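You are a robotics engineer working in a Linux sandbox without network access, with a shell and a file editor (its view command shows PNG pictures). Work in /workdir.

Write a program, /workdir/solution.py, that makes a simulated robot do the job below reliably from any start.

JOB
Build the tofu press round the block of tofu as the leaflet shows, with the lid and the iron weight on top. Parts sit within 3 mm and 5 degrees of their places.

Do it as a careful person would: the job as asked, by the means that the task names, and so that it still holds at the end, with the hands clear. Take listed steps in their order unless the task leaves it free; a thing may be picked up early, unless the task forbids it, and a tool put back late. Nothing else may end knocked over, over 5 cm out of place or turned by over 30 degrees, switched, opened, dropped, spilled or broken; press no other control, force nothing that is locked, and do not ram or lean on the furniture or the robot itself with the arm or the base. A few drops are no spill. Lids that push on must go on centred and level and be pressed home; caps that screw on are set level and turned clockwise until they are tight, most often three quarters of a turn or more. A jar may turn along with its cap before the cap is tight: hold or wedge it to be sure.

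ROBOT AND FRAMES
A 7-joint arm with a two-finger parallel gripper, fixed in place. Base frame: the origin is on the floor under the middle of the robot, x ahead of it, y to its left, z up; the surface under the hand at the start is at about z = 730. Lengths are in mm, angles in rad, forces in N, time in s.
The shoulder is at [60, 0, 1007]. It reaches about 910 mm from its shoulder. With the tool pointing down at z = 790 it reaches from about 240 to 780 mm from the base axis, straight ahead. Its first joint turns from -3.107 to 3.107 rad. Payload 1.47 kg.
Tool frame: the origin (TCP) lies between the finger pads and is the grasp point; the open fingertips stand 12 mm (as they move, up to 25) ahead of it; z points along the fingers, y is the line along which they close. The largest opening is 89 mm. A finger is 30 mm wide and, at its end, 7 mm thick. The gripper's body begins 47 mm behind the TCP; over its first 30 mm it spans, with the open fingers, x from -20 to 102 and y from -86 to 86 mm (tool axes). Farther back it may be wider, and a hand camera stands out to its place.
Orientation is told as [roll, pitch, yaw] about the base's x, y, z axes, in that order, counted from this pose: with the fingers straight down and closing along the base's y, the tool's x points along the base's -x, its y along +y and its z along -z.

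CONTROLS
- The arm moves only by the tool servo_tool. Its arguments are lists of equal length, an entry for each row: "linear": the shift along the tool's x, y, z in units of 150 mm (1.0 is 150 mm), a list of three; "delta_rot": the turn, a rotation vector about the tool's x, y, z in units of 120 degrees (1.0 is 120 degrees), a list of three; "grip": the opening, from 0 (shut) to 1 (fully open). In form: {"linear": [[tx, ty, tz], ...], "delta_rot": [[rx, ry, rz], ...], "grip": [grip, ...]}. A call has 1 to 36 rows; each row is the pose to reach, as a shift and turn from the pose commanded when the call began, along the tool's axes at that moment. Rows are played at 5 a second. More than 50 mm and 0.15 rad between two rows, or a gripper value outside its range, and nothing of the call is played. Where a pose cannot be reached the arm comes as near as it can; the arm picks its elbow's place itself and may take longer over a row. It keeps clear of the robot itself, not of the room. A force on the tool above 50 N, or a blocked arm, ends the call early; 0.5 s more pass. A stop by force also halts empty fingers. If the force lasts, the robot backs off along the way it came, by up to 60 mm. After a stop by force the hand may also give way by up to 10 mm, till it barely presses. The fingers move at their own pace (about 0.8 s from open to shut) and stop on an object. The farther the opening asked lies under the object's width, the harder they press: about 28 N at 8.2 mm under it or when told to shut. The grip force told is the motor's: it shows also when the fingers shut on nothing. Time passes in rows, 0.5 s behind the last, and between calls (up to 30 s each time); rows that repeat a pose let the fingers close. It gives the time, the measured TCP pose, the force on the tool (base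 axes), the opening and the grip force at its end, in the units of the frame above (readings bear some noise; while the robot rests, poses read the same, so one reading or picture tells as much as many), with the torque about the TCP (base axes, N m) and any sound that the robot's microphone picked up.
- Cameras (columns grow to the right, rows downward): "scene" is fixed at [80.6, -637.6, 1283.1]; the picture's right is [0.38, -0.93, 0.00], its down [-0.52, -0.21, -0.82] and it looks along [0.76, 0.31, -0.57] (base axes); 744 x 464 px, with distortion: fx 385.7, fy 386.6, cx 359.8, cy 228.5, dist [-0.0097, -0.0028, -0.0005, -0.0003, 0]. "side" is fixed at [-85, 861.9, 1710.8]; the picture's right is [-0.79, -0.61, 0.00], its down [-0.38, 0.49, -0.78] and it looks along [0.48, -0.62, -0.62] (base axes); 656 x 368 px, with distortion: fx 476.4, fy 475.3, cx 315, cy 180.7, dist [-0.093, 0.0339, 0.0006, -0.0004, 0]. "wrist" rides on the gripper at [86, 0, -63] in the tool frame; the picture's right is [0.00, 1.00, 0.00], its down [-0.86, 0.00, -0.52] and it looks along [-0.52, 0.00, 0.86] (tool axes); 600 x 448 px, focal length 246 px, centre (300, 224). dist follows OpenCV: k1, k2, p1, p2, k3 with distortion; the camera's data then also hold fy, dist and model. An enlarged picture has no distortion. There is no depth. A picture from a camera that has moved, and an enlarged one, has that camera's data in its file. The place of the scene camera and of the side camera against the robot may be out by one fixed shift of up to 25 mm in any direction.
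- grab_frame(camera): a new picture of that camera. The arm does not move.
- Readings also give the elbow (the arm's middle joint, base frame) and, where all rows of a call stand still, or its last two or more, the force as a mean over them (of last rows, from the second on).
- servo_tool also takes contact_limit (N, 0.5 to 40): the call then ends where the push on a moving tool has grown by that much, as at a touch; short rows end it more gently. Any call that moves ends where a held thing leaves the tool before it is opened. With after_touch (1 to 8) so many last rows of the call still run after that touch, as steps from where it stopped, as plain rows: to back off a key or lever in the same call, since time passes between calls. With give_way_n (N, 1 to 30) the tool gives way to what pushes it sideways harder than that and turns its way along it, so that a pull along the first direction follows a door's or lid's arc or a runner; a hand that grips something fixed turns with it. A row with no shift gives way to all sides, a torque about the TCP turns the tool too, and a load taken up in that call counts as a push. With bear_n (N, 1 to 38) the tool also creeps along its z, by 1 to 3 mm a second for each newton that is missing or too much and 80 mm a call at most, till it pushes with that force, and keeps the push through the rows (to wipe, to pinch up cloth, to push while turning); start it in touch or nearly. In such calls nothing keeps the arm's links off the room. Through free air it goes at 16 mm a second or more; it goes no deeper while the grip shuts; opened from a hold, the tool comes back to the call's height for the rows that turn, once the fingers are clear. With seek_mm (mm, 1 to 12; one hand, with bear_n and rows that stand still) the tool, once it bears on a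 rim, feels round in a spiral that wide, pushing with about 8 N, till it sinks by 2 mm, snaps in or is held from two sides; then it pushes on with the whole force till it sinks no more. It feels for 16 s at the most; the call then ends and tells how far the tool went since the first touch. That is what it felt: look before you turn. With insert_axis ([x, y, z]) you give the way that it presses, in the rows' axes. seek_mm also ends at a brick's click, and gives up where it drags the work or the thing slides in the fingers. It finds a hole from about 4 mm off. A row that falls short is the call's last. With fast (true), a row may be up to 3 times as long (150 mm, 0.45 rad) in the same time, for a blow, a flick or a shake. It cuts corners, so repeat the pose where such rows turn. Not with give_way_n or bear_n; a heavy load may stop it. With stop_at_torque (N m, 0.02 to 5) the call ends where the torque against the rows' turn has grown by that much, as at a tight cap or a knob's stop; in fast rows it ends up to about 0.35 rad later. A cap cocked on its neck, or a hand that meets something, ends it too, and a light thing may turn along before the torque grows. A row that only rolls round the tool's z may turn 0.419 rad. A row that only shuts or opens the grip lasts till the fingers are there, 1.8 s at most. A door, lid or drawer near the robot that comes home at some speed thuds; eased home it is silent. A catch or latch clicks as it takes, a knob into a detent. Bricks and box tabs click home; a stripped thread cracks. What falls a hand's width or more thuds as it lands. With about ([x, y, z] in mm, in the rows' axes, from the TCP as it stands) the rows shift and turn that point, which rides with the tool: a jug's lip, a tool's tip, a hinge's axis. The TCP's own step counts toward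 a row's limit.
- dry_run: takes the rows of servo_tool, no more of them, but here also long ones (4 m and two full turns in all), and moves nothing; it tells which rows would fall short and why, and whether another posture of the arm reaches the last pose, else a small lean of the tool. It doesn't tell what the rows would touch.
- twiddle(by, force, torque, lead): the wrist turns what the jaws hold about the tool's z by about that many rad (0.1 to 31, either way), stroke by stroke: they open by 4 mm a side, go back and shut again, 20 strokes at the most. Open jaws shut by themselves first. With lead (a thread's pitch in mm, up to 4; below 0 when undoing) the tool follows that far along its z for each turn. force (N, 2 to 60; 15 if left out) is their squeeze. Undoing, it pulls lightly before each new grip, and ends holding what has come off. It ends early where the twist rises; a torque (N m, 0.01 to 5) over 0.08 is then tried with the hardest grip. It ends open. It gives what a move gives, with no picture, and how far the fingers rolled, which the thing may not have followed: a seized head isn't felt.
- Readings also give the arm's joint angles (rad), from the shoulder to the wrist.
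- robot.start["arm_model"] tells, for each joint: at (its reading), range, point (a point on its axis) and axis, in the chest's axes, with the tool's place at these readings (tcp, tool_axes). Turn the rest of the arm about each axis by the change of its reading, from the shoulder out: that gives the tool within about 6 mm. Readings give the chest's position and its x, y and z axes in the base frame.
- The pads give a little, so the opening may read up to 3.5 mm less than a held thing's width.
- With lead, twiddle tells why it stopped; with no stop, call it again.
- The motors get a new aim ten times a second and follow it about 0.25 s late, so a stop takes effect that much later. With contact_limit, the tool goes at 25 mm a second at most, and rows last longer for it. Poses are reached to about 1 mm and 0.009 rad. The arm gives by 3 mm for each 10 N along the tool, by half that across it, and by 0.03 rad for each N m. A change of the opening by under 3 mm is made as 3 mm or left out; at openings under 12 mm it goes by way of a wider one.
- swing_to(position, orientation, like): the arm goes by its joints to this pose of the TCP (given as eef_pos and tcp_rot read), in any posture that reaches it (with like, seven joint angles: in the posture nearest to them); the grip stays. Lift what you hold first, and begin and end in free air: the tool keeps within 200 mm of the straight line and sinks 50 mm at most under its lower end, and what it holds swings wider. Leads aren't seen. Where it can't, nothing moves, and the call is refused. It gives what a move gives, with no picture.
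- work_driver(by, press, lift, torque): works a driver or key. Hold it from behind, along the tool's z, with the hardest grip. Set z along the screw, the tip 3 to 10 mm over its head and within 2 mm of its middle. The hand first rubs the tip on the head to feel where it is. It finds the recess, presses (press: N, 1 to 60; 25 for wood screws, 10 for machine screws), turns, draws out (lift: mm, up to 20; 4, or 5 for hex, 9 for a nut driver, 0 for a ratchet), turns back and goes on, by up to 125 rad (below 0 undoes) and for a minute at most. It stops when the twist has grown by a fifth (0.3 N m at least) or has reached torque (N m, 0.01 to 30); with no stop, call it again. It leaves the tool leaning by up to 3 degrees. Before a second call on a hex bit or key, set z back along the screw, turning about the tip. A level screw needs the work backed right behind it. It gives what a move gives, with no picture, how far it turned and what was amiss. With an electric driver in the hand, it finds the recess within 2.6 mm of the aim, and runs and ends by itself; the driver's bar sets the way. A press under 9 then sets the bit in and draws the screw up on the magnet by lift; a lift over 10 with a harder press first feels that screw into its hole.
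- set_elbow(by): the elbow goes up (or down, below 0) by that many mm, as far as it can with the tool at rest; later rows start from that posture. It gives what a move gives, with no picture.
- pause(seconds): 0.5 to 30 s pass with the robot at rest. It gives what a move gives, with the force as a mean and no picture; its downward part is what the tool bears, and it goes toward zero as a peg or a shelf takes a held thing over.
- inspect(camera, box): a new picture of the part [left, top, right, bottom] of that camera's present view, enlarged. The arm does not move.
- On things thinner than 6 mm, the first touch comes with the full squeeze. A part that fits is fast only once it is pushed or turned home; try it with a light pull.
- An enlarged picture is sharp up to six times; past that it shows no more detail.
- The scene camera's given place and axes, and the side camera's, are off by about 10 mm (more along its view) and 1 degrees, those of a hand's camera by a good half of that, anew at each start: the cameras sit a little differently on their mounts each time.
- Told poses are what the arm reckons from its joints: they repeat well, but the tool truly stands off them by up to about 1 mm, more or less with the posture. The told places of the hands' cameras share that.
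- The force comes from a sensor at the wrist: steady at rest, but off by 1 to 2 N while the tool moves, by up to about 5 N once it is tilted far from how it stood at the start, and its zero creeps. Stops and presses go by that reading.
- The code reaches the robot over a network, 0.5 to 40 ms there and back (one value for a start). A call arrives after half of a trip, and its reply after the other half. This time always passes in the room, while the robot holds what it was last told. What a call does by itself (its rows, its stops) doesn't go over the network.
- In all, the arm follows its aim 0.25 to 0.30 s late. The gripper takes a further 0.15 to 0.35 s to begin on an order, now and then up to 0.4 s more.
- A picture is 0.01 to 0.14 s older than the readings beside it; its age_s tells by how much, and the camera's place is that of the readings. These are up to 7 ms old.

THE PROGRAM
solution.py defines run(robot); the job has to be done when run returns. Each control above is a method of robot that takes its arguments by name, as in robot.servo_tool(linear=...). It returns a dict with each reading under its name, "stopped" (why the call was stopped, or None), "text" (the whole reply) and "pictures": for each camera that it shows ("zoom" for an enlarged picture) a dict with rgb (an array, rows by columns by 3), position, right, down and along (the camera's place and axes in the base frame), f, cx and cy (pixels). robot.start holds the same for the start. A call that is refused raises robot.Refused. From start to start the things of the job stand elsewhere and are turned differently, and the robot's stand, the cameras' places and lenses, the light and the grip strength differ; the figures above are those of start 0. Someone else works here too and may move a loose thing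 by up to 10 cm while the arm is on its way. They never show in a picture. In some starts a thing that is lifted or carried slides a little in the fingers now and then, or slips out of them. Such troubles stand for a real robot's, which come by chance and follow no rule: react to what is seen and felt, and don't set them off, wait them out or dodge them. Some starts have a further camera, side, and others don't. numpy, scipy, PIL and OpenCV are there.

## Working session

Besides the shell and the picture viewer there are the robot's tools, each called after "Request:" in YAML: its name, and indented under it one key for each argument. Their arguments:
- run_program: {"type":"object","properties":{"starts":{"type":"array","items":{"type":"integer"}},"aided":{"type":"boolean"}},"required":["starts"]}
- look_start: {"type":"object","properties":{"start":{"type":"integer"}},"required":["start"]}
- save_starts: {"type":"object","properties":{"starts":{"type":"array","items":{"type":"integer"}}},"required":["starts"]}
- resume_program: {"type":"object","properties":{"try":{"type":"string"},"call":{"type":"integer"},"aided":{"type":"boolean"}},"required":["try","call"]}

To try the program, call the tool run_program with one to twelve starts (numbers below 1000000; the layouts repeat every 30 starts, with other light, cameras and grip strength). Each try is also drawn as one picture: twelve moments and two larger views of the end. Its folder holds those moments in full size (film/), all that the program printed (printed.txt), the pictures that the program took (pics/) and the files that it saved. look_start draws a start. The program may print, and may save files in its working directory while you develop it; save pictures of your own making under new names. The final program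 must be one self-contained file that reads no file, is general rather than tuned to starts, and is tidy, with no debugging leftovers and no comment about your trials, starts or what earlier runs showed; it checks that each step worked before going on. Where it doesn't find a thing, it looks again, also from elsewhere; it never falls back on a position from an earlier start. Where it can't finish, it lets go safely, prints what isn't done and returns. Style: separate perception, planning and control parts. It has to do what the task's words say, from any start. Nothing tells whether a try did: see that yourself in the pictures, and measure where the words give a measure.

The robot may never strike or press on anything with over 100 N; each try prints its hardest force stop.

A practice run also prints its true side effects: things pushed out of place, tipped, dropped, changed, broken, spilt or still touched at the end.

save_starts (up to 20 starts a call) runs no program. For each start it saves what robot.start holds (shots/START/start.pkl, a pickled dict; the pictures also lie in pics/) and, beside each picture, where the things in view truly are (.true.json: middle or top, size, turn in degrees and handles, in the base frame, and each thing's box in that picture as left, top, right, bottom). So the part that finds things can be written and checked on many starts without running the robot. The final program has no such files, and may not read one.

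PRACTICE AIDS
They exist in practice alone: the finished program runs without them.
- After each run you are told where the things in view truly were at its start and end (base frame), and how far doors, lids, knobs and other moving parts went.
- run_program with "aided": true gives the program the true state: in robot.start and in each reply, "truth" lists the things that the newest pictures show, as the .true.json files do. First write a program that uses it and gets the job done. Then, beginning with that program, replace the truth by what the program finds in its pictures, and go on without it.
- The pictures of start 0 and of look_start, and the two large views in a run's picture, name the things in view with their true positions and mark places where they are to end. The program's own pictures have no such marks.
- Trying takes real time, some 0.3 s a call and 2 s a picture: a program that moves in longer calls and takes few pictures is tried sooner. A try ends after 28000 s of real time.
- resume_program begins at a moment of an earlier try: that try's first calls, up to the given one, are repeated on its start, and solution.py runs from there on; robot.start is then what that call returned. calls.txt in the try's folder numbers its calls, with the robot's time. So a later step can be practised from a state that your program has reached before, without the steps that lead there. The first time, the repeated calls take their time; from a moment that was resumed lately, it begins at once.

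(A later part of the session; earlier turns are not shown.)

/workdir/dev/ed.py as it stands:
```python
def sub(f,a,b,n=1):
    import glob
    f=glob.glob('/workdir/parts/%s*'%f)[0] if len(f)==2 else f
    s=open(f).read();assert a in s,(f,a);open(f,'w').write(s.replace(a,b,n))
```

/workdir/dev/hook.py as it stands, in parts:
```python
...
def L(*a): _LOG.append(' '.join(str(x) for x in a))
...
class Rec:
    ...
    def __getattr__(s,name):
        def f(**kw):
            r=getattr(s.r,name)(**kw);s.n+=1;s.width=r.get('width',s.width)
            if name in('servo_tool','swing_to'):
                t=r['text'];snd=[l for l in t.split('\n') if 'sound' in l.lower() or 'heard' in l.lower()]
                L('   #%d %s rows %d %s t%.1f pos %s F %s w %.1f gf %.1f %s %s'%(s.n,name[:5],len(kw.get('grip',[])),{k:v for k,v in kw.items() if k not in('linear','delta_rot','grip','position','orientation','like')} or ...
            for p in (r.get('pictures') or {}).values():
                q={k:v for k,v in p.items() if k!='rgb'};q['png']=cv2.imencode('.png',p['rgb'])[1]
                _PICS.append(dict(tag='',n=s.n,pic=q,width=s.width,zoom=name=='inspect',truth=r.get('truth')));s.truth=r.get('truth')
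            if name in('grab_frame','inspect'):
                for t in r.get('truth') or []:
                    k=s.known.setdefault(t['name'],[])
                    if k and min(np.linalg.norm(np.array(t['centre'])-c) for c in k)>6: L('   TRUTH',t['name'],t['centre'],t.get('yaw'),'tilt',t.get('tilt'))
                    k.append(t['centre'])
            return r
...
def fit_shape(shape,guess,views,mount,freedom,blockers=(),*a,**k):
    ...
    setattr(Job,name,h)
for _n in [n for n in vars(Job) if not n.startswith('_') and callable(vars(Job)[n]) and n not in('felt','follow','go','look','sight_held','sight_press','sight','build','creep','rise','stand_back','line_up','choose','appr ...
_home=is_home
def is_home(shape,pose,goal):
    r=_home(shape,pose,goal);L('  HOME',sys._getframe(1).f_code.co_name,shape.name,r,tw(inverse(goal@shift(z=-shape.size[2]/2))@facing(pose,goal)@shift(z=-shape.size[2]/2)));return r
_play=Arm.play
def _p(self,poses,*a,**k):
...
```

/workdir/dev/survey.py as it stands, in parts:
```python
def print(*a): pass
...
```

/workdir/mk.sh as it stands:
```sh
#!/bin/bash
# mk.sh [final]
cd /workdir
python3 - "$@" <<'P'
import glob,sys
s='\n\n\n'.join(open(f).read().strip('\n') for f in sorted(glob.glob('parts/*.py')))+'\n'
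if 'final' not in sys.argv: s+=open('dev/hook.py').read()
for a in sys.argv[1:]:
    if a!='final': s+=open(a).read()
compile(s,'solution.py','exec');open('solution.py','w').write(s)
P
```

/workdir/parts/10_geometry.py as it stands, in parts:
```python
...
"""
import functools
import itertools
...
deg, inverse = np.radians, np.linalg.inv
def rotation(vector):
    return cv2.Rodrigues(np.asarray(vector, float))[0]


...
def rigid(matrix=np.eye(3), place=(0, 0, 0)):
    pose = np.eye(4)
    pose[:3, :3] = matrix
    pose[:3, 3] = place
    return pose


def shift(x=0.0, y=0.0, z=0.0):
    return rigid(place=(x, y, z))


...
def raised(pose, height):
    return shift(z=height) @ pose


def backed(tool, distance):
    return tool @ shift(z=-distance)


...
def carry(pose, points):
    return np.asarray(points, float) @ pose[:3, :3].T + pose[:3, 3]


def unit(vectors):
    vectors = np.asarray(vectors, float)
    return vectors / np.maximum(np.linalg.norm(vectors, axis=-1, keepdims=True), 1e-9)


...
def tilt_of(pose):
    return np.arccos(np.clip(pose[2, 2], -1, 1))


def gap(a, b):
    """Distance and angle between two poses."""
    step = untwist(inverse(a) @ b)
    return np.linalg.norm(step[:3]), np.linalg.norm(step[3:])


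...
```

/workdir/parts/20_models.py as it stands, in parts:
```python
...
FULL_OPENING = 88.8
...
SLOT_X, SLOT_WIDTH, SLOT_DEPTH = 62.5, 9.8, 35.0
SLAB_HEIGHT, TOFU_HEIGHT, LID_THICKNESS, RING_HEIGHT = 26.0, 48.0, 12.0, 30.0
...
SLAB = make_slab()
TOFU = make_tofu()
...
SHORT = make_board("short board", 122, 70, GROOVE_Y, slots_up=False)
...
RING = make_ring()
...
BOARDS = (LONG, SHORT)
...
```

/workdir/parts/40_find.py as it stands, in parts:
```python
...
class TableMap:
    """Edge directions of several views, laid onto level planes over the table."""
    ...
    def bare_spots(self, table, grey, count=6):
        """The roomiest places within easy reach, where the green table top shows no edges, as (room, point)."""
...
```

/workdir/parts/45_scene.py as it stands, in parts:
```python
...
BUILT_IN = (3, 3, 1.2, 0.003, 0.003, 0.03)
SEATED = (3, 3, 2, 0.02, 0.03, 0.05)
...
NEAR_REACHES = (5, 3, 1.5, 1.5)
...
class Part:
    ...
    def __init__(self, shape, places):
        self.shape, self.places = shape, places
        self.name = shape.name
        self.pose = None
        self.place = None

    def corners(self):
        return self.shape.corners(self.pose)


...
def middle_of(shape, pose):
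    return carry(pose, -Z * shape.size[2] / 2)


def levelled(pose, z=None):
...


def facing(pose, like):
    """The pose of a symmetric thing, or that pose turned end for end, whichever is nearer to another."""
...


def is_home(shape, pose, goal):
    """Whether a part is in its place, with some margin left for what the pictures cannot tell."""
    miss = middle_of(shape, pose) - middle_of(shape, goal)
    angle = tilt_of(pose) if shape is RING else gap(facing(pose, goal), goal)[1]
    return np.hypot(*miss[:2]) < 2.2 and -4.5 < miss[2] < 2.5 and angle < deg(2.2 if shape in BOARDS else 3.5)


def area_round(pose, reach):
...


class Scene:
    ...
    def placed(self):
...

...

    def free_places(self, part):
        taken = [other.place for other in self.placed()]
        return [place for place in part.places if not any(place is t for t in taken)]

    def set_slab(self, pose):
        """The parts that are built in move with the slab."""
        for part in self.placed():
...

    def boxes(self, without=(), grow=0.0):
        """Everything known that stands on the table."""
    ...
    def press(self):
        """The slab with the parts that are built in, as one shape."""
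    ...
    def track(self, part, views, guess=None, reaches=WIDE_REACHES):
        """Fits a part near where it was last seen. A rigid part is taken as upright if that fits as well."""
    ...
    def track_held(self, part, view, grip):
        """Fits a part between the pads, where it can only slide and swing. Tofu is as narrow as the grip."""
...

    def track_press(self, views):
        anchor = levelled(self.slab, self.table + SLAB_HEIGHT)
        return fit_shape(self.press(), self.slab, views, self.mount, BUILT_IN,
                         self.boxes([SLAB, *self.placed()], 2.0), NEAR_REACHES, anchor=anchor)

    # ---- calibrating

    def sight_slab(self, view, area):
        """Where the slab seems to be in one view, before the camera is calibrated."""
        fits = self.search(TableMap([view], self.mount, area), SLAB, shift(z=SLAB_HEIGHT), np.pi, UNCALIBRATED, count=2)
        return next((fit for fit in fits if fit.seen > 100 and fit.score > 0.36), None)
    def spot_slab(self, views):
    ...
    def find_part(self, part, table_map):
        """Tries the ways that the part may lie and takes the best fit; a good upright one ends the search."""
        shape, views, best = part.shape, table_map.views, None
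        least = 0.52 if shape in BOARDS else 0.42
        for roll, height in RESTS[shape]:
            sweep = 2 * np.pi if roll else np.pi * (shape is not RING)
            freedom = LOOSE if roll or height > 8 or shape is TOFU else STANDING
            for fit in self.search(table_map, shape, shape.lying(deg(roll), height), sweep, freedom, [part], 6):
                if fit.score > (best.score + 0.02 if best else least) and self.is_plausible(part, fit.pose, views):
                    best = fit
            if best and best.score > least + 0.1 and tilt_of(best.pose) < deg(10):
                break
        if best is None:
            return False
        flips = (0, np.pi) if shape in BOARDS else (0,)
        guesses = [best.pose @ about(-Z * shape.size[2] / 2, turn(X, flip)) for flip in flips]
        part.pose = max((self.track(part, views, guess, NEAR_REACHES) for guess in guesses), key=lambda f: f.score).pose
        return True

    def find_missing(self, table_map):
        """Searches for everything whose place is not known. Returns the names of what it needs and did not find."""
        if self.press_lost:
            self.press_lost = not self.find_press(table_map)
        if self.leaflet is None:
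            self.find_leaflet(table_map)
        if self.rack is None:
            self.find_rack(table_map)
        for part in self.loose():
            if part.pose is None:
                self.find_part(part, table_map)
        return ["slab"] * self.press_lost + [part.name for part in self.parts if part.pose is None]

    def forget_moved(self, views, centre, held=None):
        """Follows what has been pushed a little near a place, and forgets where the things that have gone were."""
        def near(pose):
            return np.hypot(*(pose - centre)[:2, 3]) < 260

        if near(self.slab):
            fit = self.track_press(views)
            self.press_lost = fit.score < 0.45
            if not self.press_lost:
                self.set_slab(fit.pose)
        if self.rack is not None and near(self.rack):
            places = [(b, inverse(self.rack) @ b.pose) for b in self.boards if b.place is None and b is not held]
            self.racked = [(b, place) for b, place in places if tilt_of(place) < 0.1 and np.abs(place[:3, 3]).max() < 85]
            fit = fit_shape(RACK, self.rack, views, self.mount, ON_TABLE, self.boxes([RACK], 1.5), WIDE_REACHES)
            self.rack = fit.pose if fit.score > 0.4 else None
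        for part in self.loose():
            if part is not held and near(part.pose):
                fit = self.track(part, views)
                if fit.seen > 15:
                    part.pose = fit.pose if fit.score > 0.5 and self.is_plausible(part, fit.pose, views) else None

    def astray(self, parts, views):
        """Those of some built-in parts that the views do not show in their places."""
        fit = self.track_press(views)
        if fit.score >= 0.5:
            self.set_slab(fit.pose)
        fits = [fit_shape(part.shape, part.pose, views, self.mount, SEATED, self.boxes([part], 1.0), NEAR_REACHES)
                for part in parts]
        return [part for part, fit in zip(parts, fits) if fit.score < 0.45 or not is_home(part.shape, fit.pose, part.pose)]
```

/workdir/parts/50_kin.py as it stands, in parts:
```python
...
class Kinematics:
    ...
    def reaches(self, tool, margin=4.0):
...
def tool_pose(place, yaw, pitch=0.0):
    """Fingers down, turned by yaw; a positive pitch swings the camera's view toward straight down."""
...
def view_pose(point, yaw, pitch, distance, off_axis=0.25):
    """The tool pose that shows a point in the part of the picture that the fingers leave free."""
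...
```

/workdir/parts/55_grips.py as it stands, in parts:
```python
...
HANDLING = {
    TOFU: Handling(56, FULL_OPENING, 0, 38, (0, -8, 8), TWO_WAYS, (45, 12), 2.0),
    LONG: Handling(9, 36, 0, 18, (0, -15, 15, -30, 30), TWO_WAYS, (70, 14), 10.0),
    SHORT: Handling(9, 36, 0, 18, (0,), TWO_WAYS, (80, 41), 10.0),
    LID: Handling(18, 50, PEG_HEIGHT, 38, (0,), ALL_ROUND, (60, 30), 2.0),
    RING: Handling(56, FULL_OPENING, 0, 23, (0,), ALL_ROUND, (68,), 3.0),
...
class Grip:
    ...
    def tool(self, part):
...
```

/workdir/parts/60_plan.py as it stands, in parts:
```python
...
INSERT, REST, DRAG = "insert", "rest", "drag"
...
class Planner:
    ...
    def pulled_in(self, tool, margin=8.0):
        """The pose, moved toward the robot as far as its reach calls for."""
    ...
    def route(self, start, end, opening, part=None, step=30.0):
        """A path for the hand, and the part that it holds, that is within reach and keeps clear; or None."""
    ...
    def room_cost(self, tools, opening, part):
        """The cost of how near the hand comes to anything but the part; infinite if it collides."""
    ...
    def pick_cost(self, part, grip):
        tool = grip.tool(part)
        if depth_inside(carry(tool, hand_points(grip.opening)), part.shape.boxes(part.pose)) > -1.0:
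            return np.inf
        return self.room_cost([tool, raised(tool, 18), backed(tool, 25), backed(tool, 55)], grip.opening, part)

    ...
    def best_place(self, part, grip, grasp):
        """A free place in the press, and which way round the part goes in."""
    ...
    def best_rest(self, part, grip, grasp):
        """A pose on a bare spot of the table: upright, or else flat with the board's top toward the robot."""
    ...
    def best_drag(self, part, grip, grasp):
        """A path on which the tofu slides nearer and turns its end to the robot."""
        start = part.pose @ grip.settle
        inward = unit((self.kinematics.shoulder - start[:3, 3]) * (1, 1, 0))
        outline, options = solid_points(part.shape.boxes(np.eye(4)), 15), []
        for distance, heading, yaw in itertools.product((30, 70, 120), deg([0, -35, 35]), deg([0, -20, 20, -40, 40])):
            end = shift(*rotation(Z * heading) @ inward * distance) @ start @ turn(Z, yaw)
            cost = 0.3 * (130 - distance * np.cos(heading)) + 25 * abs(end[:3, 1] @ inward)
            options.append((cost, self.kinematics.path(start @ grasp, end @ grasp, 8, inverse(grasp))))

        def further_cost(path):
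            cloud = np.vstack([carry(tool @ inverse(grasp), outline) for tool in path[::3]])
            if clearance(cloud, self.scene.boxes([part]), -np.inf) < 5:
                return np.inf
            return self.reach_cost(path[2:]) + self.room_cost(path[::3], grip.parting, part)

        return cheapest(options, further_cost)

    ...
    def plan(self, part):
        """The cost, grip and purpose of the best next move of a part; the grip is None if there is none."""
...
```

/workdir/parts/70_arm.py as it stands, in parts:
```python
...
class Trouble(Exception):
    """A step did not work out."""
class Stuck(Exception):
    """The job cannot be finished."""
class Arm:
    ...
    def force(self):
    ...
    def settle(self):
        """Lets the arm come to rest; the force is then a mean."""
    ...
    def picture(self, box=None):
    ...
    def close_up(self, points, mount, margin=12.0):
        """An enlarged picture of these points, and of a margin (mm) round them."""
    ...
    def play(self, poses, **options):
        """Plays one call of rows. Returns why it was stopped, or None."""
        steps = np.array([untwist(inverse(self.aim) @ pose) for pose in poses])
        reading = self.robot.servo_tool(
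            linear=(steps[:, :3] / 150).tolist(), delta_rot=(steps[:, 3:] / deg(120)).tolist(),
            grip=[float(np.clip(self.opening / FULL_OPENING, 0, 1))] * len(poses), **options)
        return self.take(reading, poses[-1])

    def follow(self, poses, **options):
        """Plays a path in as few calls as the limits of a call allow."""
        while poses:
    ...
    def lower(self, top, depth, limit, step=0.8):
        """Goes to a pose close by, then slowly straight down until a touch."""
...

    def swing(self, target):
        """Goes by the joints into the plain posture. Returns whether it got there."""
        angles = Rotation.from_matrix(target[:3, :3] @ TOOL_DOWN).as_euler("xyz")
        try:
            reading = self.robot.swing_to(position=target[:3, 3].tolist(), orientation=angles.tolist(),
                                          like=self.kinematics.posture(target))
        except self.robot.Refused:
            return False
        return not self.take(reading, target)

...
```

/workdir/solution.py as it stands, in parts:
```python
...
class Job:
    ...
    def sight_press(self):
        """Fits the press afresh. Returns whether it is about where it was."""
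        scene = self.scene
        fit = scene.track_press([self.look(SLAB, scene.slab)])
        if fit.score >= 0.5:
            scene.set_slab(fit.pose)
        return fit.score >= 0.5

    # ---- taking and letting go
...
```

```bash
cd /workdir && python3 - <<'P'
exec(open('dev/ed.py').read())
# ---- scene
sub('45','''        self.pose = None
        self.place = None
''','''        self.pose = None
        self.place = None
        self.failed_grips = []
''')
sub('45','''key=lambda f: f.score).pose
        return True''','''key=lambda f: f.score).pose
        part.failed_grips = []
        return True''')
s=open('parts/45_scene.py').read()
s=s[:s.index('    def astray(')]+'''    # ---- judging

    def adopt(self, part):
        """Counts a loose part as built in if it sits in one of its free places."""
        for place in self.free_places(part):
            if is_home(part.shape, part.pose, self.slab @ place):
                part.place, part.pose = place, facing(self.slab @ place, part.pose)
                return True
        return False

    def track_seated(self, part, views):
        """Fits a part that should be in the press. Returns whether the views show it."""
        fit = fit_shape(part.shape, part.pose, views, self.mount, SEATED, self.boxes([part], 1.0), NEAR_REACHES)
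        if fit.score >= 0.45:
            part.pose = fit.pose
        return fit.score >= 0.45
'''
open('parts/45_scene.py','w').write(s)
# ---- planner
sub('60','''        """A path on which the tofu slides nearer and turns its end to the robot."""
        start = part.pose @ grip.settle
''','''        """A tool pose on the way to which the tofu slides nearer and turns its end to the robot."""
        start = part.pose @ grip.settle
''')
sub('60','''            options.append((cost, self.kinematics.path(start @ grasp, end @ grasp, 8, inverse(grasp))))

        def further_cost(path):
''','''            options.append((cost, end @ grasp))

        def further_cost(end):
            path = self.kinematics.path(start @ grasp, end, 8, inverse(grasp))
''')
sub('60','''        return self.room_cost([tool, raised(tool, 18), backed(tool, 25), backed(tool, 55)], grip.opening, part)''',
'''        failures = sum(np.all(np.less(gap(grip.pose, pose), (12, 0.2))) for pose in part.failed_grips)
        way_in = [tool, raised(tool, 18), backed(tool, 25), backed(tool, 55)]
        return 20 * failures + self.room_cost(way_in, grip.opening, part)''')
# ---- arm
sub('70','''        reading = self.robot.servo_tool(
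            linear=(steps[:, :3] / 150).tolist(), delta_rot=(steps[:, 3:] / deg(120)).tolist(),
            grip=[float(np.clip(self.opening / FULL_OPENING, 0, 1))] * len(poses), **options)
''','''        try:
            reading = self.robot.servo_tool(
                linear=(steps[:, :3] / 150).tolist(), delta_rot=(steps[:, 3:] / deg(120)).tolist(),
                grip=[float(np.clip(self.opening / FULL_OPENING, 0, 1))] * len(poses), **options)
        except self.robot.Refused as refusal:
            raise Trouble(f"a move was refused ({refusal})") from refusal
''')
sub('70','''    def swing(self, target):''','''    def wiggle(self, radius, force):
        """Bears down lightly and circles, so that a part that has caught on a rim finds its way in."""
        radii = np.interp(np.arange(24), (0, 8, 17, 22), (0.3, radius, radius, 0))
        rows = [shift(*rotation(Z * i * np.pi / 4) @ X * r) @ self.aim for i, r in enumerate(radii)]
        stopped = self.play(rows, bear_n=force, insert_axis=(-self.aim[2, :3]).tolist())
        self.aim = self.pose
        return stopped

    def swing(self, target):''')
P
cat > parts/80_job.py <<'P'
# =============================================================================
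# The job
# =============================================================================

SURVEY = ((-30, 90), (-330, 90), (-250, 270), (30, 270), (330, 270), (250, 90))
SLAB_VIEWS = ((90, -25, 290), (130, 10, 230), (180, 0, 290), (270, -25, 290), (270, 30, 270))
SURVEY_HEIGHT = 1100.0
CARRY_HEIGHT = 118.0
LOOKING_OPENING = 14.0
TOFU_SQUEEZE = 7.0
LIGHT_TOUCH = 2.0
MAX_MOVES = 60


class Job:
    def __init__(self, robot):
        self.arm = Arm(robot)
        self.scene = Scene()
        self.planner = Planner(self.scene, self.arm.kinematics)
        self.surveyed = False
        self.part = self.grip = self.purpose = self.grasp = None
        self.holding, self.unloaded, self.mishaps = False, 0.0, 0

    # ---- moving

    def fingers_hold(self):
        """Whether the part is between the fingers. Tofu is held so lightly that its weight has to tell."""
        arm, width = self.arm, self.grip.width
        if self.part.shape is TOFU:
            return arm.reading["grasp_force"] > 0.8 or self.unloaded - arm.force[2] > 1.8
        return arm.reading["grasp_force"] > 1.5 and -5 < arm.width - width < 6

    def felt(self, stopped):
        """Follows the held part through a move, and notices when it is gone."""
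        if self.holding:
            self.part.pose = self.arm.pose @ inverse(self.grasp)
            if not self.fingers_hold():
                self.arm.settle()
            if not self.fingers_hold():
                self.holding = False
                raise Trouble(f"the {self.part.name} slipped out of the fingers")
        return stopped

    def follow(self, path, **options):
        stopped = self.felt(self.arm.follow(path, **options))
        if stopped:
            raise Trouble(f"a move was {stopped}")

    def go(self, target):
        path = self.planner.route(self.arm.aim, target, self.arm.opening, self.part if self.holding else None)
        if path is None:
            raise Trouble("there is no clear way")
        self.follow(path)

    def creep(self, target, limit):
        """A short straight move that ends at a touch."""
        return self.felt(self.arm.follow(self.arm.kinematics.path(self.arm.aim, target, 5), contact_limit=limit))

    def rise(self, height):
        if height > 1:
            self.follow(self.planner.rise(self.arm.aim, height))

    # ---- looking

    def look(self, shape, pose, margin=12.0):
        return self.arm.close_up(shape.corners(pose), self.scene.mount, margin)

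    def wide_view(self):
        view = self.arm.picture()
        if self.holding:
            view.load = self.part.shape.boxes(view.tool @ inverse(self.grasp), 4.0)
        return view

    def stand_back(self):
        """Rises for wide views. Empty fingers are then nearly shut, so that they hide the least."""
        self.rise(self.scene.table + 220 - self.arm.pose[2, 3])
        if not self.holding:
            self.arm.opening = LOOKING_OPENING

    def survey(self, nudge=0.0):
        """Wide views of the whole table."""
        arm, views = self.arm, []
        self.stand_back()
        self.follow(self.planner.rise(arm.aim, max(SURVEY_HEIGHT - arm.pose[2, 3], 1), 30))
        for y, yaw in SURVEY:
            pose = self.planner.pulled_in(tool_pose((540 + nudge, y, SURVEY_HEIGHT - abs(nudge)), deg(yaw + nudge / 4)))
            if self.surveyed or not arm.swing(pose):
                self.go(pose)
            self.surveyed = True
            views.append(self.wide_view())
        return views

    def views_round(self, pose, distance=340):
        """Three views of a place on the table, from different sides."""
        self.stand_back()
        point, views = np.r_[pose[:2, 3], self.scene.table + 40], []
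        for yaw in np.arctan2(point[1], point[0]) + deg([100, 180, 260]):
            self.go(self.planner.pulled_in(view_pose(point, yaw, 0, distance, 0.5 if self.holding else 0.25)))
            views.append(self.wide_view())
        return views

    def calibrate(self):
        """Finds the slab, and with it the camera's mount. Returns the map of the table."""
        scene = self.scene
        for nudge in (0, 60, -60):
            wide_views, close_views = self.survey(nudge), []
            if scene.spot_slab(wide_views):
                for yaw, pitch, distance in SLAB_VIEWS:
                    self.go(self.planner.pulled_in(view_pose(scene.slab[:3, 3], deg(yaw), deg(pitch), distance)))
                    close_views.append(self.look(SLAB, scene.slab, 25))
                if scene.calibrate(close_views, wide_views):
                    return TableMap(wide_views, scene.mount)
        raise Stuck("the slab was not found")

    def find_missing(self, table_map):
        """Finds whatever has no known place, with further surveys if need be."""
        missing = self.scene.find_missing(table_map)
        for nudge in (0, 60, -60):
            if missing:
                missing = self.scene.find_missing(TableMap(self.survey(nudge), self.scene.mount))
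        if missing:
            raise Stuck(f"the {missing[0]} was not found")

    def take_stock(self, pose):
        """Looks afresh at everything round a place where something went amiss."""
        views = self.views_round(pose)
        self.scene.forget_moved(views, pose, self.part if self.holding else None)
        self.find_missing(TableMap(views, self.scene.mount, area_round(pose, 250)))

    def sight(self, part, views):
        """Fits a loose part afresh; if it lies askew, to the earlier views as well."""
        views.append(self.look(part.shape, part.pose, 20))
        fit = self.scene.track(part, views[-1:])
        if fit.score < 0.55:
            raise Trouble(f"the {part.name} is not where it was")
        if tilt_of(fit.pose) > deg(10) and len(views) > 1:
            fit = self.scene.track(part, views, fit.pose, NEAR_REACHES)
        part.pose = fit.pose

    def sight_held(self):
        """Finds how the part lies between the fingers. Returns whether it was made out."""
        part = self.part
        view = self.look(part.shape, part.pose)
        self.felt(None)
        fit = self.scene.track_held(part, view, self.grip)
        if fit is None or fit.score < 0.4:
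            return False
        part.pose, self.grasp = fit.pose, inverse(fit.pose) @ view.tool
        return True

    def sight_press(self):
        """Fits the press afresh. Returns whether it is about where it was."""
        scene = self.scene
        fit = scene.track_press([self.look(SLAB, scene.slab)])
        if fit.score >= 0.5:
            scene.set_slab(fit.pose)
        return fit.score >= 0.5

    # ---- taking and letting go

    def approach(self, part, grip):
        """Brings the open fingers round a part, looking at it on the way."""
        self.arm.opening, views = grip.opening, []
        for distance in (120, 50, 18)[:2 + grip.shallow]:
            self.go(self.planner.pulled_in(backed(grip.tool(part), distance), 3))
            self.sight(part, views)
        if not self.arm.kinematics.reaches(grip.tool(part), 0.0):
            raise Trouble(f"the {part.name} lies farther off than it seemed")
        if self.creep(grip.tool(part), 3.0) and gap(self.arm.pose, grip.tool(part))[0] > 3.5:
            raise Trouble(f"the fingers met something on their way to the {part.name}")

    def take(self):
        arm, part, grip = self.arm, self.part, self.grip
        part.failed_grips.append(grip.pose)
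        self.approach(part, grip)
        self.unloaded = arm.force[2]
        if arm.grip(grip.width - TOFU_SQUEEZE if part.shape is TOFU else 0):
            arm.grip(arm.opening)
        if not self.fingers_hold():
            raise Trouble(f"the {part.name} is not between the fingers")
        part.failed_grips.pop()
        part.pose, grip.settle = part.pose @ grip.settle, np.eye(4)
        self.holding, self.grasp, self.mishaps = True, inverse(part.pose) @ arm.pose, 0

    def lift(self):
        self.rise(self.scene.table + CARRY_HEIGHT - self.part.corners()[:, 2].min())
        self.sight_held()

    def release(self):
        """Opens the fingers and draws them back the way they came."""
        self.holding = False
        self.arm.grip(self.grip.parting)
        self.creep(self.planner.pulled_in(backed(self.arm.aim, 30), 1), 8.0)
        self.rise(45)

    def drag(self):
        """Slides the tofu nearer. Where it only shifts in the fingers, the move goes on."""
        arm = self.arm
        end = self.planner.best_drag(self.part, self.grip, self.grasp)[1]
        for _ in range(0 if end is None else 8):
            stopped = arm.follow(arm.kinematics.path(arm.aim, end, 8, inverse(self.grasp)), contact_limit=8.0)
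            self.part.pose = arm.pose @ inverse(self.grasp)
            if not stopped or "left the tool" not in stopped or not self.fingers_hold():
                break
        self.release()

    def set_down(self):
        """Sets the held part on a bare spot of the table, from where it can be taken with a better grip."""
        rest = self.planner.best_rest(self.part, self.grip, self.grasp)[1]
        if rest is None:
            raise Stuck(f"there is no place to set the {self.part.name} down")
        self.go(self.planner.pulled_in(raised(rest, 90) @ self.grasp))
        for height in (30, 8):
            self.sight_held()
            self.creep(raised(rest, height) @ self.grasp, 3.0)
        self.felt(self.arm.lower(self.arm.aim, 16, LIGHT_TOUCH))
        self.release()
        self.part.pose = rest

    # ---- building in

    def line_up(self, choice, height):
        """Holds the part at a height over its place, as the pictures of both show it."""
        for _ in range(4):
            if self.creep(raised(self.planner.goal(*choice), height) @ self.grasp, 3.0):
                return False
            if not (self.sight_held() and self.sight_press()):
                return False
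            distance, angle = gap(self.part.pose, raised(self.planner.goal(*choice), height))
            if distance < 2.0 and angle < 0.012:
                return True
        return distance < 3.0 and angle < 0.025

    def seat(self, choice, beside):
        """Lowers the part till it bears, wiggling it if it catches, and looks whether it is home."""
        arm, part, goal = self.arm, self.part, self.planner.goal(*choice)
        foot = -Z * (SLOT_DEPTH if part.shape is SHORT else part.shape.size[2])
        miss = carry(goal, foot) + beside - carry(part.pose, foot)
        top = rigid(arm.aim[:3, :3], arm.pose[:3, 3] + miss * (1, 1, 0))
        floor = top[2, 3] + miss[2] - 2.5
        self.felt(arm.lower(top, top[2, 3] - floor, LIGHT_TOUCH))
        for radius in (1.8, 2.4):
            if part.shape is not TOFU and arm.pose[2, 3] > top[2, 3] - 11:
                self.felt(arm.wiggle(radius, 2.5))
        self.felt(arm.lower(arm.aim, max(arm.pose[2, 3] - floor, 2.0), HANDLING[part.shape].push))
        return self.sight_held() and self.sight_press() and is_home(part.shape, part.pose, self.planner.goal(*choice))

    def insert(self):
        """Puts the held part into its place. Returns False if that cannot be done with this grip.

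        A part that stays caught is tried again a little toward its lower side.
        """
        part, hovers, beside = self.part, HANDLING[self.part.shape].hovers, np.zeros(3)
        for _ in range(5):
            choice = self.planner.best_place(part, self.grip, self.grasp)[1]
            if choice is None:
                break
            self.go(self.planner.pulled_in(raised(self.planner.goal(*choice), hovers[0] + 25) @ self.grasp, 3))
            if not self.sight_press():
                self.take_stock(self.scene.slab)
            elif all(self.line_up(choice, height) for height in hovers):
                if self.seat(choice, beside):
                    self.release()
                    return True
                if part.shape is not TOFU and tilt_of(part.pose) > deg(1):
                    beside += 1.3 * unit(part.pose[:3, 2] * (1, 1, 0))
            self.lift()
        return False

    def check(self, part):
        """Looks whether the part that was let go sits in its place; if in doubt, from other sides too."""
        scene = self.scene
        views = [self.look(SLAB, scene.slab)]
        if not scene.confirm(part, views) and not scene.confirm(part, views + self.views_round(scene.slab, 260)):
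            raise Trouble(f"the {part.name} does not sit in its place")

    def inspect_press(self):
        """A last look from all sides, with the hand clear."""
        scene = self.scene
        views = self.views_round(scene.slab, 280)
        scene.follow_press(views)
        for part in (*scene.boards, scene.ring):
            if not (scene.track_seated(part, views) and is_home(part.shape, part.pose, scene.slab @ part.place, 1.35)):
                part.place = None
                raise Stuck(f"the {part.name} has left its place")

    # ---- the order of work

    def choose(self):
        """The next part in the leaflet's order, and how to grip it; of two like boards, the easier one."""
        loose = self.scene.loose()
        plans = [(*self.planner.plan(part), part) for part in loose if part.shape is loose[0].shape]
        _, self.grip, self.purpose, self.part = min(plans, key=lambda plan: plan[0])
        if self.grip is None:
            raise Stuck(f"the {self.part.name} cannot be gripped where it lies")

    def move(self):
        """Takes the next part, unless one is still in the fingers, and brings it a step on."""
        if not self.holding:
            self.choose()
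            self.take()
        if self.purpose == DRAG:
            self.drag()
            return
        self.lift()
        if self.purpose == INSERT and self.mishaps < 4 and self.insert():
            self.check(self.part)
        else:
            self.purpose = REST
            self.set_down()

    def recover(self):
        """After a mishap with empty fingers: draws back and finds out where things are now."""
        if self.arm.opening < self.grip.parting:
            self.arm.grip(self.grip.parting)
        self.creep(self.planner.pulled_in(backed(self.arm.aim, 40), 1), 10.0)
        self.take_stock(self.part.pose)
        self.scene.adopt(self.part)

    def build(self):
        scene = self.scene
        table_map = self.calibrate()
        scene.spots = table_map.bare_spots(scene.table, scene.grey)
        self.find_missing(table_map)
        unsure = False
        for _ in range(MAX_MOVES):
            try:
                if unsure:
                    self.recover()
                    unsure = False
                if not scene.loose():
                    self.inspect_press()
                    return
                self.move()
            except Trouble as trouble:
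                print(f"Trying again: {trouble}.")
                self.mishaps += 1
                unsure = not self.holding
        raise Stuck("too many tries failed")

    def give_up(self):
        """Leaves the hand empty and clear of the table."""
        arm = self.arm
        with contextlib.suppress(Trouble, Stuck):
            if self.holding and self.purpose != DRAG:
                self.lift()
                self.set_down()
        with contextlib.suppress(Trouble):
            if self.holding:
                arm.follow(arm.kinematics.path(arm.aim, raised(arm.aim, -350), 5), contact_limit=3.0)
                self.release()
            arm.follow(self.planner.rise(arm.aim, 100))


def run(robot):
    job = Job(robot)
    try:
        job.build()
        print("Done: the press is built, with the lid and the weight on top.")
    except (Stuck, Trouble) as reason:
        job.give_up()
        print(f"Not done, because {reason}. Not in place:", ", ".join(part.name for part in job.scene.loose()))
P
python3 - <<'P'
exec(open('/workdir/dev/ed.py').read())
sub('10','import functools','import contextlib\nimport functools')
sub('45','''def is_home(shape, pose, goal):
    """Whether a part is in its place, with some margin left for what the pictures cannot tell."""
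    miss = middle_of(shape, pose) - middle_of(shape, goal)
    angle = tilt_of(pose) if shape is RING else gap(facing(pose, goal), goal)[1]
    return np.hypot(*miss[:2]) < 2.2 and -4.5 < miss[2] < 2.5 and angle < deg(2.2 if shape in BOARDS else 3.5)''',
'''def is_home(shape, pose, goal, slack=1.0):
    """Whether a part is in its place, with some margin left for what the pictures cannot tell."""
    miss = (middle_of(shape, pose) - middle_of(shape, goal)) / slack
    angle = (tilt_of(pose) if shape is RING else gap(facing(pose, goal), goal)[1]) / slack
    return np.hypot(*miss[:2]) < 2.2 and -4.5 < miss[2] < 2.3 and angle < deg(1.6 if shape in BOARDS else 3.5)''')
sub('45','''    def track_press(self, views):
        anchor = levelled(self.slab, self.table + SLAB_HEIGHT)
        return fit_shape(self.press(), self.slab, views, self.mount, BUILT_IN,
                         self.boxes([SLAB, *self.placed()], 2.0), NEAR_REACHES, anchor=anchor)
''','''    def track_press(self, views):
        """Fits the slab with what is built on it. Returns whether it is about where it was."""
        anchor = levelled(self.slab, self.table + SLAB_HEIGHT)
        fit = fit_shape(self.press(), self.slab, views, self.mount, BUILT_IN,
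                        self.boxes([SLAB, *self.placed()], 2.0), NEAR_REACHES, anchor=anchor)
        found = fit.score >= (0.5 if len(views) == 1 else 0.45)
        if found:
            self.set_slab(fit.pose)
        return found
''')
sub('45','''            fit = self.track_press(views)
            self.press_lost = fit.score < 0.45
            if not self.press_lost:
                self.set_slab(fit.pose)
''','''            self.press_lost = not self.track_press(views)
''')
s=open('/workdir/parts/45_scene.py').read()+'''
    def confirm(self, part, views):
        return self.track_press(views) and self.track_seated(part, views) and self.adopt(part)
'''
open('/workdir/parts/45_scene.py','w').write(s)
sub('80','''        """Fits the press afresh. Returns whether it is about where it was."""
        scene = self.scene
        fit = scene.track_press([self.look(SLAB, scene.slab)])
        if fit.score >= 0.5:
            scene.set_slab(fit.pose)
        return fit.score >= 0.5
''','''        return self.scene.track_press([self.look(SLAB, self.scene.slab)])
''')
sub('80','scene.follow_press(views)','scene.track_press(views)')
sub('/workdir/dev/hook.py',"def is_home(shape,pose,goal):\n    r=_home(shape,pose,goal);L(","def is_home(shape,pose,goal,*a):\n    r=_home(shape,pose,goal,*a)\n    if gap(pose,goal)[0]<30: L(")
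sub('/workdir/dev/hook.py',"shift(z=-shape.size[2]/2)));return r","shift(z=-shape.size[2]/2)))\n    return r")
sub('/workdir/dev/hook.py',"'fingers_hold','move','lift'","'fingers_hold','move','lift','wide_view'")
sub('/workdir/dev/hook.py',"'position','orientation','like')","'position','orientation','like','insert_axis')")
P
cat > sm <<'P'
#!/bin/bash
# sm RUN... : short summary
for r in "$@"; do echo "== $r"; grep -E "^> (take|seat|take_stock|survey|views_round|set_down|drag|give_up)|^!|HOME|bear_n|left the tool|sound|Traceback|Error|^real" /workdir/runs/$r/log.txt | sed -E 's/\(0.00 0.00 0.00 \| 0.00 0.00 0.00\)//; s/ servo rows / r/; s/ err .*//; s/ yaw .*//; s/\.([0-9])[0-9]/.\1/g' | awk '/^> seat/{n++;next} /^!/{t=$0; sub(/^! Trouble in [a-z_]* /,"",t); if(t==l)next; l=t; print; next} {l=""} /HOME (adopt|inspect_press) .* True/&&!V{next} {print}' V=$V | cut -c1-150; done
P
chmod +x sm; ./mk.sh && python3 -c "import solution"
```

```text
(no output)
```

```bash
cd /workdir && python3 - <<'P'
exec(open('/workdir/dev/ed.py').read())
sub('45','''        """Searches for everything whose place is not known. Returns the names of what it needs and did not find."""''','''        """Searches for everything whose place is not known."""''')
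sub('45','''        return ["slab"] * self.press_lost + [part.name for part in self.parts if part.pose is None]

''','''
''')
sub('45','''    def free_places(self''','''    def missing(self):
        return ["slab"] * self.press_lost + [part.name for part in self.parts if part.pose is None]

    def free_places(self''')
sub('45','''            return np.hypot(*(pose - centre)[:2, 3]) < 260
''','''            return pose is not None and np.hypot(*(pose - centre)[:2, 3]) < 260
''')
sub('45','''        if self.rack is not None and near(self.rack):
            places = [(b, inverse(self.rack) @ b.pose) for b in self.boards if b.place is None and b is not held]
''','''        loose = [part for part in self.loose() if part is not held and part.pose is not None]
        if near(self.rack):
            places = [(part, inverse(self.rack) @ part.pose) for part in loose if part.shape in BOARDS]
''')
sub('45','''        for part in self.loose():
            if part is not held and near(part.pose):
''','''        for part in loose:
            if near(part.pose):
''')
sub('80','''    def find_missing(self, table_map):
        """Finds whatever has no known place, with further surveys if need be."""
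        missing = self.scene.find_missing(table_map)
        for nudge in (0, 60, -60):
            if missing:
                missing = self.scene.find_missing(TableMap(self.survey(nudge), self.scene.mount))
        if missing:
            raise Stuck(f"the {missing[0]} was not found")
''','''    def search_on(self):
        """Surveys the table anew for as long as something has no known place."""
        scene = self.scene
        for nudge in (60, -60, 0):
            if scene.missing():
                scene.find_missing(TableMap(self.survey(nudge), scene.mount))
        if scene.missing():
            raise Stuck(f"the {scene.missing()[0]} was not found")
''')
sub('80','''        self.find_missing(TableMap(views, self.scene.mount, area_round(pose, 250)))
''','''        self.scene.find_missing(TableMap(views, self.scene.mount, area_round(pose, 250)))
        self.search_on()
''')
sub('80','''        self.find_missing(table_map)
        unsure''','''        scene.find_missing(table_map)
        self.search_on()
        unsure''')
sub('80','''        if not self.holding:
            self.choose()
''','''        if not self.holding:
            self.search_on()
            self.choose()
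''')
sub('80','''        self.take_stock(self.part.pose)
''','''        self.take_stock(self.scene.slab if self.part.pose is None else self.part.pose)
''')
sub('/workdir/dev/hook.py',"'lift','wide_view'","'lift','wide_view','search_on'")
P
./mk.sh && python3 -c "import solution"
```

```text
(no output)
```

Request:
run_program:
  starts: [0,18,5,11]
  aided: true

```text
start 0: the program ran to its end; ended at 433 s after 289 calls; force stops 0; side effects: none; picture: runs/032_start0/film.png
truly, at the start (base frame, mm): grooved stone slab middle [660.0, 30.0, 743.0], turned 66.0 degrees; firm tofu block middle [387.0, 31.0, 754.0], turned -17.0 degrees; long mould board middle [658.0, 294.0, 777.0], turned -121.0 degrees; short mould board middle [569.0, 347.0, 773.0], turned -121.0 degrees; long mould board middle [703.0, 268.0, 777.0], turned -121.0 degrees; short mould board middle [613.0, 320.0, 773.0], turned -121.0 degrees; pressing lid middle [682.0, -251.0, 765.0], turned -84.0 degrees; iron ring weight middle [601.0, -315.0, 745.0], turned 179.0 degrees; blue tofu plate middle [555.0, -190.0, 734.0], turned -90.0 degrees
truly, at the end (base frame, mm): grooved stone slab middle [660.0, 30.0, 743.0], turned 66.0 degrees; firm tofu block middle [660.0, 30.0, 780.0], turned 66.0 degrees; long mould board middle [693.0, 15.0, 787.0], turned -114.0 degrees; short mould board middle [686.0, 87.0, 791.0], turned 156.0 degrees; long mould board middle [627.0, 45.0, 787.0], turned -114.0 degrees; short mould board middle [635.0, -27.0, 791.0], turned 156.0 degrees; pressing lid middle [660.0, 30.0, 839.0], turned -114.0 degrees; iron ring weight middle [660.0, 29.0, 831.0], turned -178.0 degrees; leaflet middle [926.0, -17.0, 863.0], turned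 -90.0 degrees; blue tofu plate middle [555.0, -190.0, 734.0], turned -90.0 degrees; board holder middle [635.0, 308.0, 740.0], turned -121.0 degrees
Done: the press is built, with the lid and the weight on top.

start 18: the program ran to its end; ended at 457 s after 290 calls; force stops 0; side effects: none; picture: runs/032_start18/film.png
truly, at the start (base frame, mm): grooved stone slab middle [636.0, 114.0, 743.0], turned -10.0 degrees; firm tofu block middle [853.0, -229.0, 754.0], turned -86.0 degrees; long mould board middle [542.0, 350.0, 777.0], turned -75.0 degrees; short mould board middle [442.0, 323.0, 773.0], turned -75.0 degrees; long mould board middle [593.0, 363.0, 777.0], turned -75.0 degrees; short mould board middle [492.0, 337.0, 773.0], turned -75.0 degrees; pressing lid middle [739.0, -100.0, 765.0], turned 123.0 degrees; iron ring weight middle [517.0, -317.0, 745.0], turned -93.0 degrees; blue tofu plate middle [555.0, -140.0, 734.0], turned -90.0 degrees
truly, at the end (base frame, mm): grooved stone slab middle [636.0, 114.0, 743.0], turned -10.0 degrees; firm tofu block middle [637.0, 114.0, 780.0], turned -10.0 degrees; long mould board middle [642.0, 149.0, 787.0], turned 170.0 degrees; short mould board middle [698.0, 103.0, 791.0], turned -100.0 degrees; long mould board middle [630.0, 78.0, 787.0], turned 170.0 degrees; short mould board middle [575.0, 124.0, 791.0], turned -100.0 degrees; pressing lid middle [637.0, 113.0, 839.0], turned 170.0 degrees; iron ring weight middle [637.0, 114.0, 831.0], turned 74.0 degrees; leaflet middle [935.0, 62.0, 863.0], turned -90.0 degrees; board holder middle [517.0, 343.0, 740.0], turned -75.0 degrees; blue tofu plate middle [555.0, -140.0, 734.0], turned -90.0 degrees
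Done: the press is built, with the lid and the weight on top.

start 5: the program ran to its end; ended at 474 s after 284 calls; force stops 0; side effects: none; picture: runs/032_start5/film.png
truly, at the start (base frame, mm): grooved stone slab middle [397.0, -15.0, 743.0], turned 120.0 degrees; firm tofu block middle [839.0, -363.0, 754.0], turned 124.0 degrees; long mould board middle [678.0, 247.0, 777.0], turned -106.0 degrees; short mould board middle [578.0, 277.0, 773.0], turned -106.0 degrees; long mould board middle [728.0, 233.0, 777.0], turned -106.0 degrees; short mould board middle [628.0, 262.0, 773.0], turned -106.0 degrees; pressing lid middle [745.0, -133.0, 765.0], turned -139.0 degrees; iron ring weight middle [607.0, 1.0, 745.0], turned 65.0 degrees; board holder middle [653.0, 255.0, 740.0], turned -106.0 degrees
truly, at the end (base frame, mm): grooved stone slab middle [397.0, -15.0, 743.0], turned 120.0 degrees; firm tofu block middle [398.0, -14.0, 780.0], turned 120.0 degrees; long mould board middle [429.0, 4.0, 787.0], turned 120.0 degrees; short mould board middle [429.0, -69.0, 791.0], turned -150.0 degrees; long mould board middle [366.0, -33.0, 787.0], turned 120.0 degrees; short mould board middle [367.0, 40.0, 791.0], turned -150.0 degrees; pressing lid middle [398.0, -15.0, 839.0], turned -59.0 degrees; iron ring weight middle [398.0, -14.0, 831.0], turned 92.0 degrees; blue tofu plate middle [555.0, -240.0, 734.0], turned -90.0 degrees; board holder middle [653.0, 255.0, 740.0], turned -106.0 degrees
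Trying again: the ring weight is not where it was.
Done: the press is built, with the lid and the weight on top.

start 11: the program ran to its end; ended at 498 s after 313 calls; force stops 0; side effects: none; picture: runs/032_start11/film.png
truly, at the start (base frame, mm): grooved stone slab middle [626.0, 92.0, 743.0], turned 118.0 degrees; firm tofu block middle [511.0, -214.0, 763.0], turned 94.0 degrees; long mould board middle [636.0, 381.0, 777.0], turned -57.0 degrees; short mould board middle [549.0, 324.0, 773.0], turned -57.0 degrees; long mould board middle [679.0, 409.0, 777.0], turned -57.0 degrees; short mould board middle [592.0, 352.0, 773.0], turned -57.0 degrees; pressing lid middle [715.0, -134.0, 765.0], turned -109.0 degrees; iron ring weight middle [511.0, -378.0, 745.0], turned 34.0 degrees; blue tofu plate middle [519.0, -168.0, 734.0], turned -96.0 degrees
truly, at the end (base frame, mm): grooved stone slab middle [626.0, 92.0, 743.0], turned 118.0 degrees; firm tofu block middle [627.0, 93.0, 780.0], turned 118.0 degrees; long mould board middle [658.0, 110.0, 787.0], turned 118.0 degrees; short mould board middle [656.0, 38.0, 791.0], turned -152.0 degrees; long mould board middle [594.0, 75.0, 787.0], turned 118.0 degrees; short mould board middle [597.0, 148.0, 791.0], turned -152.0 degrees; pressing lid middle [626.0, 93.0, 839.0], turned -62.0 degrees; iron ring weight middle [627.0, 93.0, 831.0], turned 107.0 degrees; leaflet middle [919.0, 207.0, 863.0], turned -83.0 degrees; board holder middle [614.0, 366.0, 740.0], turned -57.0 degrees; blue tofu plate middle [519.0, -168.0, 734.0], turned -96.0 degrees
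Trying again: the lid is not where it was.
Done: the press is built, with the lid and the weight on top.
```

```bash
cd /workdir; V=1 ./sm 032_start18 032_start5; ./sm 032_start0 032_start11 | grep -v "^> take\|HOME seat.*True"
```

```text
== 032_start18
> survey 
> take tofu drag w67.9 grasp (19.2 6.8 -5.9 | -25.9 9.8 -2.2) spare 18 [851.4 -228.4 776.9]
> drag tofu
   #46 r19 {'contact_limit': 8.0} t87.8 pos [ 834.4 -214.4  771.4] F [1.4 0.9 1.2] w 61.5 gf 2.3 stopped in row 3: the held thing left the tool; the c
> take tofu insert w56.0 grasp (1.0 0.0 -13.2 | 0.0 20.0 0.0) spare 23 [780.4 -253.7 777.1]
  HOME seat tofu True (-0.3 -0.0 -0.6 | 0.2 0.0 0.3)
  HOME adopt tofu True (-0.6 -0.4 -1.2 | 0.1 -0.3 -0.2)
> take long board insert w9.0 grasp (0.0 0.0 6.8 | 0.0 0.0 0.0) spare 126 [541.4 349.9 814.8]
   #114 r24 {'bear_n': 2.5} t184.6 pos [644.3 149.4 834.3] F [-1.1  0.4  3.1] w 8.8 gf 28.1  
  HOME seat long board True (-0.4 -0.2 1.6 | -0.1 0.1 -0.0)
  HOME adopt long board True (0.2 0.5 0.0 | -0.0 0.0 0.0)
> take long board insert w9.0 grasp (0.0 0.0 6.8 | 0.0 0.0 0.0) spare 78 [591.7 363.4 814.8]
  HOME seat long board True (-0.7 0.2 0.8 | -0.0 0.0 0.5)
  HOME adopt long board True (0.0 -0.1 0.8 | 0.1 0.2 0.1)
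> take short board insert w9.0 grasp (0.0 0.0 6.8 | 0.0 0.0 0.0) spare 222 [441.0 323.0 806.8]
  HOME seat short board True (-0.2 0.6 0.1 | 0.2 0.1 -0.0)
  HOME adopt short board True (-0.2 0.4 0.9 | 0.2 0.0 -0.0)
> take short board insert w9.0 grasp (0.0 0.0 6.8 | 0.0 0.0 0.0) spare 175 [491.2 336.5 806.8]
  HOME seat short board True (-0.1 0.3 0.1 | 0.1 -0.2 -0.1)
  HOME adopt short board True (-0.0 0.2 1.4 | 0.0 -0.1 -0.1)
> take lid insert w18.0 grasp (0.0 0.0 45.0 | 0.0 0.0 75.0) spare 40 [737.6 -99.5 741.3]
  HOME seat lid True (-0.0 0.9 -0.9 | 0.3 -0.2 -0.1)
  HOME adopt lid True (-0.0 1.3 -1.0 | 0.3 -0.1 -0.2)
> take ring weight insert w56.0 grasp (0.0 0.0 -1.4 | 0.0 0.0 90.0) spare 160 [517.4 -317.5 757.5]
  HOME seat ring weight True (0.0 -0.1 -0.0 | 0.5 -0.1 -0.1)
  HOME adopt ring weight True (0.0 -0.1 -0.9 | 0.2 -0.0 0.0)
> views_round ring weight
  HOME inspect_press long board True (0.0 -0.1 0.6 | 0.6 0.3 0.1)
  HOME inspect_press long board True (-0.1 0.5 0.6 | 0.3 0.2 -0.0)
  HOME inspect_press short board True (-0.0 -0.3 0.4 | -1.2 0.2 -0.2)
  HOME inspect_press short board True (-0.0 -0.0 0.5 | 0.0 0.0 0.0)
  HOME inspect_press ring weight True (-0.1 -0.6 -0.7 | -0.0 0.2 0.7)
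real 527.042781543732
== 032_start5
> survey 
> take tofu insert w56.0 grasp (11.1 0.0 -14.9 | 0.0 55.0 0.0) spare 8 [839.6 -363.4 777.4]
   #44 r2  t88.2 pos [ 832.5 -353.3  760.5] F [ 0.1  0.2 -0.8] w 58.0 gf 3.3 stopped in row 2: the held thing left the tool; the commanded pose is now
   #45 r2  t90.0 pos [ 832.6 -353.   761. ] F [0.3 0.  0.1] w 55.6 gf 10.2 stopped in row 2: the held thing left the tool; the commanded pose is now t
  HOME seat tofu True (0.2 -0.1 -1.3 | 0.3 -0.0 0.2)
  HOME adopt tofu True (0.6 -0.2 -1.6 | 0.1 0.1 0.3)
> take long board insert w9.0 grasp (0.0 0.0 6.8 | 0.0 0.0 0.0) spare 56 [678.5 247.3 814.9]
  HOME seat long board True (-0.0 -0.4 -0.3 | 0.2 0.1 -0.0)
  HOME adopt long board True (0.0 1.5 -1.8 | 0.5 0.0 -0.1)
> take long board insert w9.0 grasp (1.0 0.0 7.8 | 0.0 5.0 0.0) spare 27 [728.4 232.8 814.9]
  HOME seat long board True (-0.6 -0.7 -0.5 | -0.0 0.0 -0.1)
  HOME adopt long board True (-0.5 -0.3 -0.6 | -0.1 -0.2 -0.1)
> take short board insert w9.0 grasp (0.0 0.0 6.8 | 0.0 0.0 0.0) spare 134 [578.7 276.5 806.9]
  HOME seat short board True (-0.0 0.5 -0.3 | 0.2 0.1 0.2)
  HOME adopt short board True (-0.0 0.3 -0.3 | 0.0 0.0 0.2)
> take short board insert w9.0 grasp (0.0 0.0 6.8 | 0.0 0.0 0.0) spare 96 [628.6 261.9 806.9]
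  HOME seat short board True (0.0 0.2 -0.0 | -0.1 0.1 0.2)
  HOME adopt short board True (-0.3 -0.1 0.1 | -0.2 -0.0 0.1)
> take lid insert w18.0 grasp (0.0 0.0 45.0 | 0.0 0.0 105.0) spare 26 [746.1 -132.7 741.0]
  HOME seat lid True (-0.3 -1.5 -1.4 | -1.0 -0.0 0.3)
  HOME adopt lid True (-0.6 -0.5 -0.9 | -0.9 0.3 -0.5)
> take ring weight insert w56.0 grasp (0.0 0.0 -1.4 | -0.0 -0.0 -165.0) spare 177 [608.1 0.6 757.6]
! Trouble in take the ring weight is not where it was
> take_stock ring weight
> views_round ring weight
> take ring weight insert w56.0 grasp (0.0 0.0 -1.4 | -0.0 -0.0 -165.0) spare 106 [677.3 46.4 758.0]
  HOME seat ring weight True (-0.1 -0.1 0.0 | 0.6 -1.5 0.1)
  HOME adopt ring weight True (-0.0 -0.5 -0.6 | -0.5 0.2 75.3)
> views_round ring weight
  HOME inspect_press long board True (-0.0 0.6 0.1 | 1.1 0.2 -0.0)
  HOME inspect_press long board True (0.1 -0.1 0.4 | -0.6 0.1 -0.1)
  HOME inspect_press short board True (-0.6 -0.4 0.3 | -0.8 0.5 -0.0)
  HOME inspect_press short board True (-0.1 0.2 0.0 | 0.4 0.2 0.2)
  HOME inspect_press ring weight True (-0.0 -0.7 -0.6 | -0.5 0.4 0.3)
real 552.930665493011
== 032_start0
> survey 
   #92 r24 {'bear_n': 2.5} t149.7 pos [693.6  14.9 831.2] F [-1.1 -0.1  2.3] w 8.8 gf 28.0  
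  HOME adopt long board False (1.1 0.2 2.5 | 0.7 -1.7 -0.1)
> views_round long board
> views_round ring weight
real 500.089166069031
== 032_start11
> survey 
   #103 r24 {'bear_n': 2.5} t168.9 pos [659.8 108.8 840.2] F [-0.6 -0.9  3.4] w 9.2 gf 27.8  
   #142 r24 {'bear_n': 2.5} t227.7 pos [592.8  74.7 837.4] F [ 1.1 -2.2  1.8] w 8.8 gf 27.4  
   #143 r24 {'bear_n': 2.5} t233.0 pos [592.7  74.8 833.9] F [ 1.8 -1.9  1.1] w 8.8 gf 28.0  
   #213 r24 {'bear_n': 2.5} t335.4 pos [595.4 147.4 857.3] F [-0.1 -0.4 -0.4] w 8.8 gf 28.0  
! Trouble in take the lid is not where it was
> views_round lid
> views_round ring weight
real 577.388333129883
```

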